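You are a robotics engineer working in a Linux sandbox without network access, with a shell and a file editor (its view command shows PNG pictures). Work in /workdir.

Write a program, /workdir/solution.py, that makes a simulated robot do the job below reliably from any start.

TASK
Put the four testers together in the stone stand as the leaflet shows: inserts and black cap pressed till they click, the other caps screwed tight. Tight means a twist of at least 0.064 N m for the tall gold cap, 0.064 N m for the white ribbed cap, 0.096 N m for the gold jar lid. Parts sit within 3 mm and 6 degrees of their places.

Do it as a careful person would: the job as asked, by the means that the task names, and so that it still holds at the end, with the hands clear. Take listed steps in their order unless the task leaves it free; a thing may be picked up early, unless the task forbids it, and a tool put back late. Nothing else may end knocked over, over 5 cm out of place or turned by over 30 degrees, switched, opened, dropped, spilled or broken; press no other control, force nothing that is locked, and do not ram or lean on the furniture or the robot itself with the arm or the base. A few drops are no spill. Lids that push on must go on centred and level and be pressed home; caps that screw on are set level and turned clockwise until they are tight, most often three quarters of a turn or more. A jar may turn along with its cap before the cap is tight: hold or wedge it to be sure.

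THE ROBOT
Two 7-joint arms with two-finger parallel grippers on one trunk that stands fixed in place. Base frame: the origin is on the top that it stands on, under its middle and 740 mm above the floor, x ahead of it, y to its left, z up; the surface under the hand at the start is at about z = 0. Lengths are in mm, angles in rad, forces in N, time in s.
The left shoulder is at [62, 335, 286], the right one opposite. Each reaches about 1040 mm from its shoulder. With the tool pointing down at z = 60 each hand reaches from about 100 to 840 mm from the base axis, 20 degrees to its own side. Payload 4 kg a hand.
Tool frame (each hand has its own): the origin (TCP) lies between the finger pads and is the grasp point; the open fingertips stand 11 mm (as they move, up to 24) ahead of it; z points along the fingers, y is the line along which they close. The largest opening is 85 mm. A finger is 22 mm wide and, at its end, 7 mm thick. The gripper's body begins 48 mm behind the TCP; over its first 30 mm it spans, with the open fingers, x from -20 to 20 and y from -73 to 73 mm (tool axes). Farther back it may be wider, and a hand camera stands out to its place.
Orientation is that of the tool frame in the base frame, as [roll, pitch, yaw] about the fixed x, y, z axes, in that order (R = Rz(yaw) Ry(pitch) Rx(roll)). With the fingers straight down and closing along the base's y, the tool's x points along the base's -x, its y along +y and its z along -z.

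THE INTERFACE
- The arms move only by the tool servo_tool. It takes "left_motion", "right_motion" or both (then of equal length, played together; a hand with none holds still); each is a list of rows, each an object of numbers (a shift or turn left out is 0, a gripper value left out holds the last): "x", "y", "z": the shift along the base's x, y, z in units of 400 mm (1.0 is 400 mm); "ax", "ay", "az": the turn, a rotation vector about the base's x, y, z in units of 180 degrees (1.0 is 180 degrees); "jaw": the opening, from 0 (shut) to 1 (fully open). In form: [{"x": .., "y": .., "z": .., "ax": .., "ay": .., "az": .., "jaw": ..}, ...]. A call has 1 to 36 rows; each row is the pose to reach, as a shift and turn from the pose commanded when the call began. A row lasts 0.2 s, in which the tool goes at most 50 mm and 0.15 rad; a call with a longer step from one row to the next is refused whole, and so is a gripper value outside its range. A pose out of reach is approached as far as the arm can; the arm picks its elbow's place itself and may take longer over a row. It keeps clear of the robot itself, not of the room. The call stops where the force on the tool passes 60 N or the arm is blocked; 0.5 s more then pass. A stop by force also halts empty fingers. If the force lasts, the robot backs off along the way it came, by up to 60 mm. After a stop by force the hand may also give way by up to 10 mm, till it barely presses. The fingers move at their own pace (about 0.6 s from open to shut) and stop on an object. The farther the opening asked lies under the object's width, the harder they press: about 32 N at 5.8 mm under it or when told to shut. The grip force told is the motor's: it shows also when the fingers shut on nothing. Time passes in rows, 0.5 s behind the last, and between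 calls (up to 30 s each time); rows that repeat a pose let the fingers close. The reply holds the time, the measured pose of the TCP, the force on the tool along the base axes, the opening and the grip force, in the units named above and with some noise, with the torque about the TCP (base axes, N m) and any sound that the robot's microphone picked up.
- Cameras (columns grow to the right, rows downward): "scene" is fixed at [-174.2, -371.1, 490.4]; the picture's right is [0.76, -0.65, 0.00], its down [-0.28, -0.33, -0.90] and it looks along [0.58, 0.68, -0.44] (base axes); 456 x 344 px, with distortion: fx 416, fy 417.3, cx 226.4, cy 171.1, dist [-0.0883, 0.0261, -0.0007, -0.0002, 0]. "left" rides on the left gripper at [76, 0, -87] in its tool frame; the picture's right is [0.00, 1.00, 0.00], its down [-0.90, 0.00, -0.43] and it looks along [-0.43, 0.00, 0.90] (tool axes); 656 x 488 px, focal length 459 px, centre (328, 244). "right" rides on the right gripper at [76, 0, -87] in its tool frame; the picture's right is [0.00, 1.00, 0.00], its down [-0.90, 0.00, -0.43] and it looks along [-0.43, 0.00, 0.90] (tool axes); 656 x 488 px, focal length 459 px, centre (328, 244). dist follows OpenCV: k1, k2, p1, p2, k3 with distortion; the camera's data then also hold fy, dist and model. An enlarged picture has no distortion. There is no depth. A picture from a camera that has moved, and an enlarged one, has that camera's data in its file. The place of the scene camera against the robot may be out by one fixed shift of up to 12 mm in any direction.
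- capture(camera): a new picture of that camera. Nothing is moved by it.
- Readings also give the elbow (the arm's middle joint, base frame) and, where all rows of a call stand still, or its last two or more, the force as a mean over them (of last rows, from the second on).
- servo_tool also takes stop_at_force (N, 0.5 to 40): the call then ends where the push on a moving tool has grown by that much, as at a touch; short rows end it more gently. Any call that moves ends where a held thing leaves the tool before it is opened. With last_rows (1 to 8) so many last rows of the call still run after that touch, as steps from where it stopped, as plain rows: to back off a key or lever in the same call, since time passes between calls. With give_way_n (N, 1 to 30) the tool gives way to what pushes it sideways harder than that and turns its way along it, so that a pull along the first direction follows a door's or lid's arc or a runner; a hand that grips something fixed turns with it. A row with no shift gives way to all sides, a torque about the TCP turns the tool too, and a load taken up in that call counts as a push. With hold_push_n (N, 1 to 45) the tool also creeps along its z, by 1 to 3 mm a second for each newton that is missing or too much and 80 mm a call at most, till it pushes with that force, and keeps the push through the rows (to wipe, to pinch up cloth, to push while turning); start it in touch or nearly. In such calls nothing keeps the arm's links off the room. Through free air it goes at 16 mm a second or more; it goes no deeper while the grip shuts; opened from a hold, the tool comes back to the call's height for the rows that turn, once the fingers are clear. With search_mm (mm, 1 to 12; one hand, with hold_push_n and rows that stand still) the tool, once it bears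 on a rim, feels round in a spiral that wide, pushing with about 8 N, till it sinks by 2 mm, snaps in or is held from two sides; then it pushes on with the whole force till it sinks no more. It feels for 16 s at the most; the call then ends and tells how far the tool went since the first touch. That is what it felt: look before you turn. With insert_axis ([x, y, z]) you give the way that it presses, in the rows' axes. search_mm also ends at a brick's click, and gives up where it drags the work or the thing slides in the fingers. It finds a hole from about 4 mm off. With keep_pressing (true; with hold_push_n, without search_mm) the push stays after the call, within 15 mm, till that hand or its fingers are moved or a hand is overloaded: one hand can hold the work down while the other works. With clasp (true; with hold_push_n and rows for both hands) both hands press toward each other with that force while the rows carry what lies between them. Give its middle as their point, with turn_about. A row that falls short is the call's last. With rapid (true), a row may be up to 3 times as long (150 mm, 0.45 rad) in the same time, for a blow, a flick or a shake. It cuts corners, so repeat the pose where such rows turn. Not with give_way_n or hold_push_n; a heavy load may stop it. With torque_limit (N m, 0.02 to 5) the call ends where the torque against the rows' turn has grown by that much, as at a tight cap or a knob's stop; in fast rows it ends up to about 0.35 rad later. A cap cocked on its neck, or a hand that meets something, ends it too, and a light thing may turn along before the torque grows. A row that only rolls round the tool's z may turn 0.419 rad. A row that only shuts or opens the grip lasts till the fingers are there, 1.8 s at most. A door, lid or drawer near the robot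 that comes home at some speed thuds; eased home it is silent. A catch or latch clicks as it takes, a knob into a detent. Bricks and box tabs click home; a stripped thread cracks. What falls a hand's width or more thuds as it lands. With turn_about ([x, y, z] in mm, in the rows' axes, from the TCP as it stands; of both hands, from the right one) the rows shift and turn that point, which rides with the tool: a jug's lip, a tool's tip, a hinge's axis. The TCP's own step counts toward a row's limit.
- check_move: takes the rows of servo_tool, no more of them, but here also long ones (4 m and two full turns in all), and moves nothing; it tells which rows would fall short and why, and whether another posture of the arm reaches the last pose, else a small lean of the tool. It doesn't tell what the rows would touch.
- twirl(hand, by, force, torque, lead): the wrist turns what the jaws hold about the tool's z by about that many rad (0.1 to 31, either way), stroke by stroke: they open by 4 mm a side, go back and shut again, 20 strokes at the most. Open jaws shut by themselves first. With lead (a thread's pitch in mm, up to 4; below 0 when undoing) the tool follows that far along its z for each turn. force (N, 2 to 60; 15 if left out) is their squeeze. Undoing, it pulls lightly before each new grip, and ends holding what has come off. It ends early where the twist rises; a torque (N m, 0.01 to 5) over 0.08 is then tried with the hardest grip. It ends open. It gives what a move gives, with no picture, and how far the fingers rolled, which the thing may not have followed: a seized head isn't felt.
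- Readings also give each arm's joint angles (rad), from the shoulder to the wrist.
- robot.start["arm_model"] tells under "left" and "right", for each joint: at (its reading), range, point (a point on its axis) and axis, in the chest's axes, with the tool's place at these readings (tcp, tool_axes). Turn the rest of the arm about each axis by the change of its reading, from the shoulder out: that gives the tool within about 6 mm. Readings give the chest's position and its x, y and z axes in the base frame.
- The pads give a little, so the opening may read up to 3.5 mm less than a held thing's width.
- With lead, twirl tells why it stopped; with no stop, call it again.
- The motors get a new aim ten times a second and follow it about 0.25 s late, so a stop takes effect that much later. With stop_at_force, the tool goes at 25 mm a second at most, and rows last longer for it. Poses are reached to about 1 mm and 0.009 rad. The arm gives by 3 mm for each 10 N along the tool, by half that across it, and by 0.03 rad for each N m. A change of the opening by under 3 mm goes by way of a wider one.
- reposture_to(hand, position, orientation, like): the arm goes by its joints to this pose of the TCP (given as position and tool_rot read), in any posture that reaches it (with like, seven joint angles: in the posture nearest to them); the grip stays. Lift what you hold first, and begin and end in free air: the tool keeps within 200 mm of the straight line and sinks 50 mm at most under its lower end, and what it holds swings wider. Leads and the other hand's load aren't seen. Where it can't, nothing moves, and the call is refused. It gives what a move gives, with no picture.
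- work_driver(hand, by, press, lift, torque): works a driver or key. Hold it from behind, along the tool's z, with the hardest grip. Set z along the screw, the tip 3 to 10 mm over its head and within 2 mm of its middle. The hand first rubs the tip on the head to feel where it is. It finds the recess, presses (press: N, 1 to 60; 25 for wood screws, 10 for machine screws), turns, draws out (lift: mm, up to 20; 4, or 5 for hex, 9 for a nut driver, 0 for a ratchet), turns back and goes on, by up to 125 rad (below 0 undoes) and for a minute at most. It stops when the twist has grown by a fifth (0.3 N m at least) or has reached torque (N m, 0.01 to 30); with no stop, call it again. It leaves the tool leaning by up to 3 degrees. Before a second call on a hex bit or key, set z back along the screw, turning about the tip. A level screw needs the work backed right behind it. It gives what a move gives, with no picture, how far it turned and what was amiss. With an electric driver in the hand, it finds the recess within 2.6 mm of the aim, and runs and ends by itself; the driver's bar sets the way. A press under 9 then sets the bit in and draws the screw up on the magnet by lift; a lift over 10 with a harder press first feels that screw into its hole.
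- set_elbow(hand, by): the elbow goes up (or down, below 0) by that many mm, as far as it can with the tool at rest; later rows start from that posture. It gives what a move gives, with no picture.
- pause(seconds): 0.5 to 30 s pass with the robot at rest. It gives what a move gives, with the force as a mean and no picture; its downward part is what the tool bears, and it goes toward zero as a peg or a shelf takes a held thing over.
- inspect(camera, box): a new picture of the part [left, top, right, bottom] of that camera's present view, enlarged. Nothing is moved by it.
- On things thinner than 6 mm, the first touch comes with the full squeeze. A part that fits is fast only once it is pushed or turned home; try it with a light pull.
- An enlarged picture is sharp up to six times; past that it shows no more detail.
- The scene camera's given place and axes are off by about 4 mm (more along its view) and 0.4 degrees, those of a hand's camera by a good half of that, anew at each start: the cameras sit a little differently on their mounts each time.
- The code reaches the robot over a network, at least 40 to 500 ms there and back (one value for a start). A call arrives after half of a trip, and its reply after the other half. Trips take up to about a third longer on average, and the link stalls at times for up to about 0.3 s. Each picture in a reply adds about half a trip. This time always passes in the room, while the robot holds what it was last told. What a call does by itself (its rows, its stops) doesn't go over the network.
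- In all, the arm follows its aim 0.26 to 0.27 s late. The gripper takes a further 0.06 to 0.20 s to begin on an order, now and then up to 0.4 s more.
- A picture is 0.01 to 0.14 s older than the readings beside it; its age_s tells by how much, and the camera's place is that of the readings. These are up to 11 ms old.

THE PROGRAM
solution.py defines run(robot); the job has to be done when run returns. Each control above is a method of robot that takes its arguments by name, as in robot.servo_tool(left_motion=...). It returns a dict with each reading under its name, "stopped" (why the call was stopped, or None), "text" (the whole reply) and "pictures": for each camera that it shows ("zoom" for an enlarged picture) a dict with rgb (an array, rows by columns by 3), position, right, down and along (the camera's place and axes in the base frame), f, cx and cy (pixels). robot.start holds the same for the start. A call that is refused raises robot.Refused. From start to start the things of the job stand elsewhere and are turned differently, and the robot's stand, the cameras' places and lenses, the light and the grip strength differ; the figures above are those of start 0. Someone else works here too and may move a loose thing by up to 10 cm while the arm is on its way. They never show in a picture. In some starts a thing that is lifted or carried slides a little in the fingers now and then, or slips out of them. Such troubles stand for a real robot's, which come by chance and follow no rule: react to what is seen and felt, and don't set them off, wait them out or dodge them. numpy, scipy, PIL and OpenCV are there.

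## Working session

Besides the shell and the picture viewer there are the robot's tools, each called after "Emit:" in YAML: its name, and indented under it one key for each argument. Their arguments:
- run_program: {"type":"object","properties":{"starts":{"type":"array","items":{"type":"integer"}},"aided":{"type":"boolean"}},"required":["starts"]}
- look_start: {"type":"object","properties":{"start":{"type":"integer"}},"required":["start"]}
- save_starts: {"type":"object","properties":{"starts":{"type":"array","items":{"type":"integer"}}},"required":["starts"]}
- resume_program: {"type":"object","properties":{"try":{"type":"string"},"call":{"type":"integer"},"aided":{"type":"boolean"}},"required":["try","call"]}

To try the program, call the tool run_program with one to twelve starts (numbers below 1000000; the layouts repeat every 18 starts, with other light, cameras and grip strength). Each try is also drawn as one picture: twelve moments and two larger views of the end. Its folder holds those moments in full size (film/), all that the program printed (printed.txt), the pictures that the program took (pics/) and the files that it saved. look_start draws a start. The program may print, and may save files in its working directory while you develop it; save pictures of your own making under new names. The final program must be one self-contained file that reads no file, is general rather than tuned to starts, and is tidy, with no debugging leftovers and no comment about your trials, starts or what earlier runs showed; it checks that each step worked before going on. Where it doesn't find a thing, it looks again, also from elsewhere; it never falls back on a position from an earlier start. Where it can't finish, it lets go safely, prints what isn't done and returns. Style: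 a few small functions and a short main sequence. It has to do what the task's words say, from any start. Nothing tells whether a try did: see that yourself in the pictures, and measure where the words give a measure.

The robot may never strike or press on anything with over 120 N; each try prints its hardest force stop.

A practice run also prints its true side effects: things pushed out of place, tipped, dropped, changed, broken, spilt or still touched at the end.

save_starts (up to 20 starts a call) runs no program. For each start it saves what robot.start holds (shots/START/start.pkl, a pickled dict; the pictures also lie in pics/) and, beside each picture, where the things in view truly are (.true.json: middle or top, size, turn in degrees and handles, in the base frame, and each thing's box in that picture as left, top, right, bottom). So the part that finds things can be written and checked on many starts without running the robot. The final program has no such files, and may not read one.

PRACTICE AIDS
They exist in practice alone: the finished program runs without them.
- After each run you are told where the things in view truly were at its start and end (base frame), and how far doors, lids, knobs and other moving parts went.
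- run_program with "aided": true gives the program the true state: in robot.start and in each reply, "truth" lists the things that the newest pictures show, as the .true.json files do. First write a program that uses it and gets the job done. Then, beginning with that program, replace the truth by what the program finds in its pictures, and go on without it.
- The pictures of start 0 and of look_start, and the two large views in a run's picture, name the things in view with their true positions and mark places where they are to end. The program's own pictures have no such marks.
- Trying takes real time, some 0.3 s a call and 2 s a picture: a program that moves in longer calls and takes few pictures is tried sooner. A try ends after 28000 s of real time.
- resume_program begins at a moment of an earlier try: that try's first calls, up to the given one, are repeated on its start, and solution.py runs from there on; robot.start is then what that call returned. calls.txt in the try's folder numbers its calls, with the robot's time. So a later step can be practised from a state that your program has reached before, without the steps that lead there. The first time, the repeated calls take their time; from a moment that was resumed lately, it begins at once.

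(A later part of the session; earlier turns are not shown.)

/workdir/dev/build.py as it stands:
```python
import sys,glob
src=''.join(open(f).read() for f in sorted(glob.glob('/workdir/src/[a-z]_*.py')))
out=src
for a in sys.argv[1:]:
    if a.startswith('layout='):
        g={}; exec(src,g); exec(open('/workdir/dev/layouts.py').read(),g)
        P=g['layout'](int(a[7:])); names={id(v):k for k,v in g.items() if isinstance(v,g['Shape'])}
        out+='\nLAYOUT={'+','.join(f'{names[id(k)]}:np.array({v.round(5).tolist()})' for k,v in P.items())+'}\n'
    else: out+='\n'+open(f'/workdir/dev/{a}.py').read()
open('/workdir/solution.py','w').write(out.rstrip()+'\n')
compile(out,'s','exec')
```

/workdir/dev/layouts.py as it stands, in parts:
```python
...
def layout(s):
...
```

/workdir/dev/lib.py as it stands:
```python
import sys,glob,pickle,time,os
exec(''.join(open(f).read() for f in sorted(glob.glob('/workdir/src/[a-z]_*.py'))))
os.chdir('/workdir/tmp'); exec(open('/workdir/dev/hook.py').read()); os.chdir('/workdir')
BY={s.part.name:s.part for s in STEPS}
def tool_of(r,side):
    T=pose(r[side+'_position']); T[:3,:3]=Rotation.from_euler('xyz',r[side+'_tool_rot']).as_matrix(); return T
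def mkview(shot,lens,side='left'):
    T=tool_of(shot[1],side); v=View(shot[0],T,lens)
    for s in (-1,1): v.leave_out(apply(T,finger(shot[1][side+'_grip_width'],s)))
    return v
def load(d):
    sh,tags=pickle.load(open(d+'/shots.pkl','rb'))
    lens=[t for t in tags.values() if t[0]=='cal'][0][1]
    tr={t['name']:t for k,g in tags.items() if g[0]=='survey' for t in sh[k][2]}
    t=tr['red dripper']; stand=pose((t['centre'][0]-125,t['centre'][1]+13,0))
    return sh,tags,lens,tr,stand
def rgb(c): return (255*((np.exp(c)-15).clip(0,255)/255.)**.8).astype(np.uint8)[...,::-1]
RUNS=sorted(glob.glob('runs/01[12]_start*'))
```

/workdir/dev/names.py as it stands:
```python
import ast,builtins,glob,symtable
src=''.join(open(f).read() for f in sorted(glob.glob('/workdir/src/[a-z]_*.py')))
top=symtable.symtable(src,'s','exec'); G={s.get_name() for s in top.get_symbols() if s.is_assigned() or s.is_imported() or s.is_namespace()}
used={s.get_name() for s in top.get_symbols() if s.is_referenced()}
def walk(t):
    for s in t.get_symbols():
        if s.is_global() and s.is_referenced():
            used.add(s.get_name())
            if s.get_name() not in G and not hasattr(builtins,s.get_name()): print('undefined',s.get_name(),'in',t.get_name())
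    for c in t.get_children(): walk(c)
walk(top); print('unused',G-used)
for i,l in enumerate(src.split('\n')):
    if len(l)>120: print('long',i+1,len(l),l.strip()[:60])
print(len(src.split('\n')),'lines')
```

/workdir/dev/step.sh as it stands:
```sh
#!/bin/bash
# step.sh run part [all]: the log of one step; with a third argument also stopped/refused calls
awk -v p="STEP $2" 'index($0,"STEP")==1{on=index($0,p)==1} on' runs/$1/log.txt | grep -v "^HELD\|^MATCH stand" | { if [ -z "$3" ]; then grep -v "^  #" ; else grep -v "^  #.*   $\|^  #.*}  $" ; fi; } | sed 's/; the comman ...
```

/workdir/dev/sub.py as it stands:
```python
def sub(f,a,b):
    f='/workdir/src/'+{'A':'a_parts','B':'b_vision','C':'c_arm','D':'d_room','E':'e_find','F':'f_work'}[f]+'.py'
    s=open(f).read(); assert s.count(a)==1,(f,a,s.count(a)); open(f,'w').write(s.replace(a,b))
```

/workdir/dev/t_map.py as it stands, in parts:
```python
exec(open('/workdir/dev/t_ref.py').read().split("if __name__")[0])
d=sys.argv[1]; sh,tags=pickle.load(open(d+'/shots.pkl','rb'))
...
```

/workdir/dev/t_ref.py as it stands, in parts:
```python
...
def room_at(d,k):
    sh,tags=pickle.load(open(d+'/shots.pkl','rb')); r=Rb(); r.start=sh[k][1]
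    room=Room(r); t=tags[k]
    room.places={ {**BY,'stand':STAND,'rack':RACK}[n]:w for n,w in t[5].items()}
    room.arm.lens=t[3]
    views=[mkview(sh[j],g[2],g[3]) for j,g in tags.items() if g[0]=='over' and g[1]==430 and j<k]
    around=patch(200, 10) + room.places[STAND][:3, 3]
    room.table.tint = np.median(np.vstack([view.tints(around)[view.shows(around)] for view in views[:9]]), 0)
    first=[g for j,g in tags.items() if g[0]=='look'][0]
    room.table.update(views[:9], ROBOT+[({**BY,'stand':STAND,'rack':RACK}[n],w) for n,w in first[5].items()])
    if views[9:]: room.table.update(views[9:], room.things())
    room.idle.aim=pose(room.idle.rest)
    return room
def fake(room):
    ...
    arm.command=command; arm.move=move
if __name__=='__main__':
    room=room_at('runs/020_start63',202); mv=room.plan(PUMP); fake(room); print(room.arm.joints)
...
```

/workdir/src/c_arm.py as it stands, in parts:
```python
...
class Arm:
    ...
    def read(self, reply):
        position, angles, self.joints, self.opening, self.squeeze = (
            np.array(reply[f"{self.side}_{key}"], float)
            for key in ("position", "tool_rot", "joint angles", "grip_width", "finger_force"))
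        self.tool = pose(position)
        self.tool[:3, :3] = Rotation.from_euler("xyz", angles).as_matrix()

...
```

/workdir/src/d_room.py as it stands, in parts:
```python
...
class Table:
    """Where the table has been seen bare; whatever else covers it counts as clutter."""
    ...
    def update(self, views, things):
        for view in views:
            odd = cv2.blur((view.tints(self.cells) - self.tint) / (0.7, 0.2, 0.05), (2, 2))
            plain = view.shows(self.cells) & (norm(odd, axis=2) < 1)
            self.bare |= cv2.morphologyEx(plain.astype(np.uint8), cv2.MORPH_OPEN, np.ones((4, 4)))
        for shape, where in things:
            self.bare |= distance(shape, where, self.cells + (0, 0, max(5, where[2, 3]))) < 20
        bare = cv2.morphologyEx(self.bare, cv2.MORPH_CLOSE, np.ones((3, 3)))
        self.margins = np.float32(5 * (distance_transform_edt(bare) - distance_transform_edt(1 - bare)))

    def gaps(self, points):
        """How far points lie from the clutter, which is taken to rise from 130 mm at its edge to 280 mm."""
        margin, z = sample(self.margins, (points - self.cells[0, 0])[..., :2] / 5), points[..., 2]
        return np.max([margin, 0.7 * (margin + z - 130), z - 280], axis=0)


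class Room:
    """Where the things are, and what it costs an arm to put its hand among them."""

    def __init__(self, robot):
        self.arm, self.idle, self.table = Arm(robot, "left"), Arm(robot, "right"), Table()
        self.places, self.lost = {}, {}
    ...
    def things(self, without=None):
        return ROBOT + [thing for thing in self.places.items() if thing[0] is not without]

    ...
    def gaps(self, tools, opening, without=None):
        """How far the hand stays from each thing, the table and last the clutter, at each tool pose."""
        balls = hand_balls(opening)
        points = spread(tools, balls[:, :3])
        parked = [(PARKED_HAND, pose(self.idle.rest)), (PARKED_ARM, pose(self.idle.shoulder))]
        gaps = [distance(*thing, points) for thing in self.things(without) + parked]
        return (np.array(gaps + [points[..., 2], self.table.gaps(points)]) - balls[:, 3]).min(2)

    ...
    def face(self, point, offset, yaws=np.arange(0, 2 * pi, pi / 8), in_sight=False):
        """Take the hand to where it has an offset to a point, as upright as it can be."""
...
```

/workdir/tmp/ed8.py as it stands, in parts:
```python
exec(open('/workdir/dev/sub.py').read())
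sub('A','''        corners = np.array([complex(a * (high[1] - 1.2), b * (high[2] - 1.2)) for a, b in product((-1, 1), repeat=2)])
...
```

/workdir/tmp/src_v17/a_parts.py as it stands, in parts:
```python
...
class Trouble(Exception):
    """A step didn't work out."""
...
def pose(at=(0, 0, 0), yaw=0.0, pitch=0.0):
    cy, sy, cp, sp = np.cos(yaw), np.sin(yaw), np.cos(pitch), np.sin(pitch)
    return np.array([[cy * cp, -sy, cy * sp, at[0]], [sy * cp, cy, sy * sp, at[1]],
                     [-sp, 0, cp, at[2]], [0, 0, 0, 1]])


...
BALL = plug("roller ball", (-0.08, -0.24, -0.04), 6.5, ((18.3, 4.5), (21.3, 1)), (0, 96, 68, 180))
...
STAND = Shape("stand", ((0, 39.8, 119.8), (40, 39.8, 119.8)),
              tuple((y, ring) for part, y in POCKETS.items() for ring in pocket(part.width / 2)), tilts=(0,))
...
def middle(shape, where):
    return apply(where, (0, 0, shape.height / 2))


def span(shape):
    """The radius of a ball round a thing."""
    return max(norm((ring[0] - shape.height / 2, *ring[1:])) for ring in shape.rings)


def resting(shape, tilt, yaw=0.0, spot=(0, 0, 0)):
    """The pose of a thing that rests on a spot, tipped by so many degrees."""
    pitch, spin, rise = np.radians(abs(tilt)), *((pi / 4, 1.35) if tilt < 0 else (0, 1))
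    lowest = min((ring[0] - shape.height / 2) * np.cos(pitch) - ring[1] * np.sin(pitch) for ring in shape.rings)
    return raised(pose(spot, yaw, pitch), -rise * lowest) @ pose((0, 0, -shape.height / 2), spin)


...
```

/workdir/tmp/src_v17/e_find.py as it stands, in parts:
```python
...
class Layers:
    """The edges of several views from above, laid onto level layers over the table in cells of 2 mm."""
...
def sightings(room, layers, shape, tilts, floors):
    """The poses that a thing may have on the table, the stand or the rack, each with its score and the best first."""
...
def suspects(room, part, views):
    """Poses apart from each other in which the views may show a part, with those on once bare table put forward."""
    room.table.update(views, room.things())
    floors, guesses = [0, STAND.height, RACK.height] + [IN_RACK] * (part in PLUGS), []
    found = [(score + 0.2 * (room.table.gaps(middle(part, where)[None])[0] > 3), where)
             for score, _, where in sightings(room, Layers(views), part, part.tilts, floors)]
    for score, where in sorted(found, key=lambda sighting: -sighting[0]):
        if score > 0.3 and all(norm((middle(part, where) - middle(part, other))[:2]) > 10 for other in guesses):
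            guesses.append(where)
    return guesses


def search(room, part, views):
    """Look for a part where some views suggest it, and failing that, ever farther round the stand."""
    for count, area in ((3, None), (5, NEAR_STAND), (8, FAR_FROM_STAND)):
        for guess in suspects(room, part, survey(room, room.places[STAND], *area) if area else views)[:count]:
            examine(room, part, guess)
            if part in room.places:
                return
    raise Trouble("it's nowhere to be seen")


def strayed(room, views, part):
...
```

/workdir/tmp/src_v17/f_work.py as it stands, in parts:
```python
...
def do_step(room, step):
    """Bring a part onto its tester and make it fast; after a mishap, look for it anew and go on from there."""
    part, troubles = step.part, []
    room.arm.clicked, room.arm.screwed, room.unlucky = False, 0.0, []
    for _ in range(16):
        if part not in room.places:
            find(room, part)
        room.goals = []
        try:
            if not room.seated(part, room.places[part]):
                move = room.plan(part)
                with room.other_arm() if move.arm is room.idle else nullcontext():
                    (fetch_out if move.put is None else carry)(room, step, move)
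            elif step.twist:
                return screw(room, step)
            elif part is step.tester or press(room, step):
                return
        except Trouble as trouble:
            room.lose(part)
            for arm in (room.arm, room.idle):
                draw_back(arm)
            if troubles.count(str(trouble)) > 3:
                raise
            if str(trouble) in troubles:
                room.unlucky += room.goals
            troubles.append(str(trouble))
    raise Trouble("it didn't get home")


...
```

View /workdir/tmp/m.png

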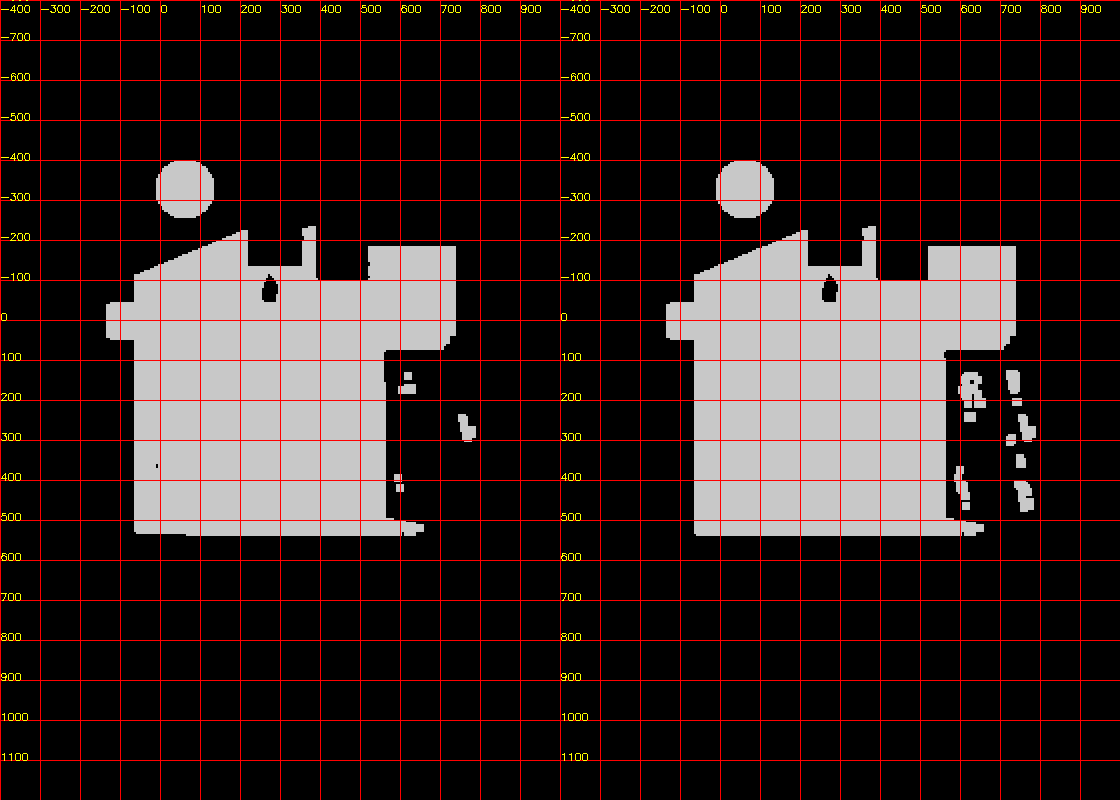

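View /workdir/tmp/m2.png

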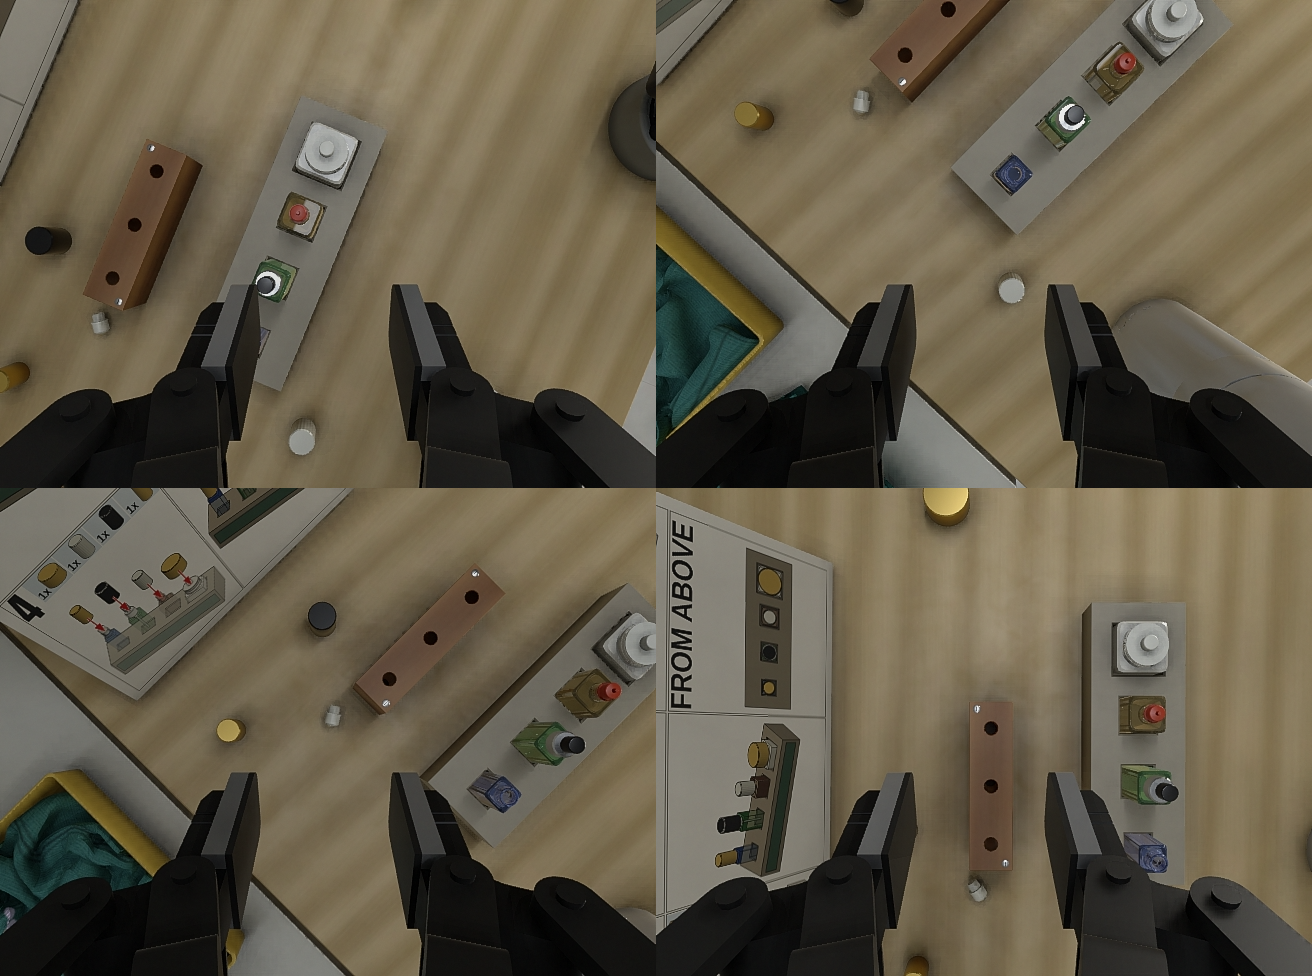

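```bash
cd /workdir; cat > dev/t_map2.py <<'E'
exec(open('/workdir/dev/t_ref.py').read().split("if __name__")[0])
ims=[]
for d in sorted(glob.glob('runs/02[789]_start*'))[2:]+['runs/030_start83','runs/030_start80']:
    sh,tags=pickle.load(open(d+'/shots.pkl','rb'))
    k=max(k for k,t in tags.items() if t[0]=='look' and (k<385 or '030_start80' not in d))
    room=room_at(d,k); b=room.table.bare
    im=np.dstack([b*200,(room.table.margins>0)*200,(room.table.margins>0)*200]).astype(np.uint8)[50:350]
    im=np.ascontiguousarray(im); cv2.putText(im,d[5:],(2,12),0,.4,(0,255,255)); ims.append(im)
while len(ims)%4: ims.append(0*ims[0])
cv2.imwrite('tmp/m.png',np.vstack([np.hstack(ims[i:i+4]) for i in range(0,len(ims),4)]))
E
export OMP_NUM_THREADS=1; time python dev/t_map2.py
```

```text
real	2m3.253s
user	1m30.351s
sys	0m22.002s
```

View /workdir/tmp/m.png

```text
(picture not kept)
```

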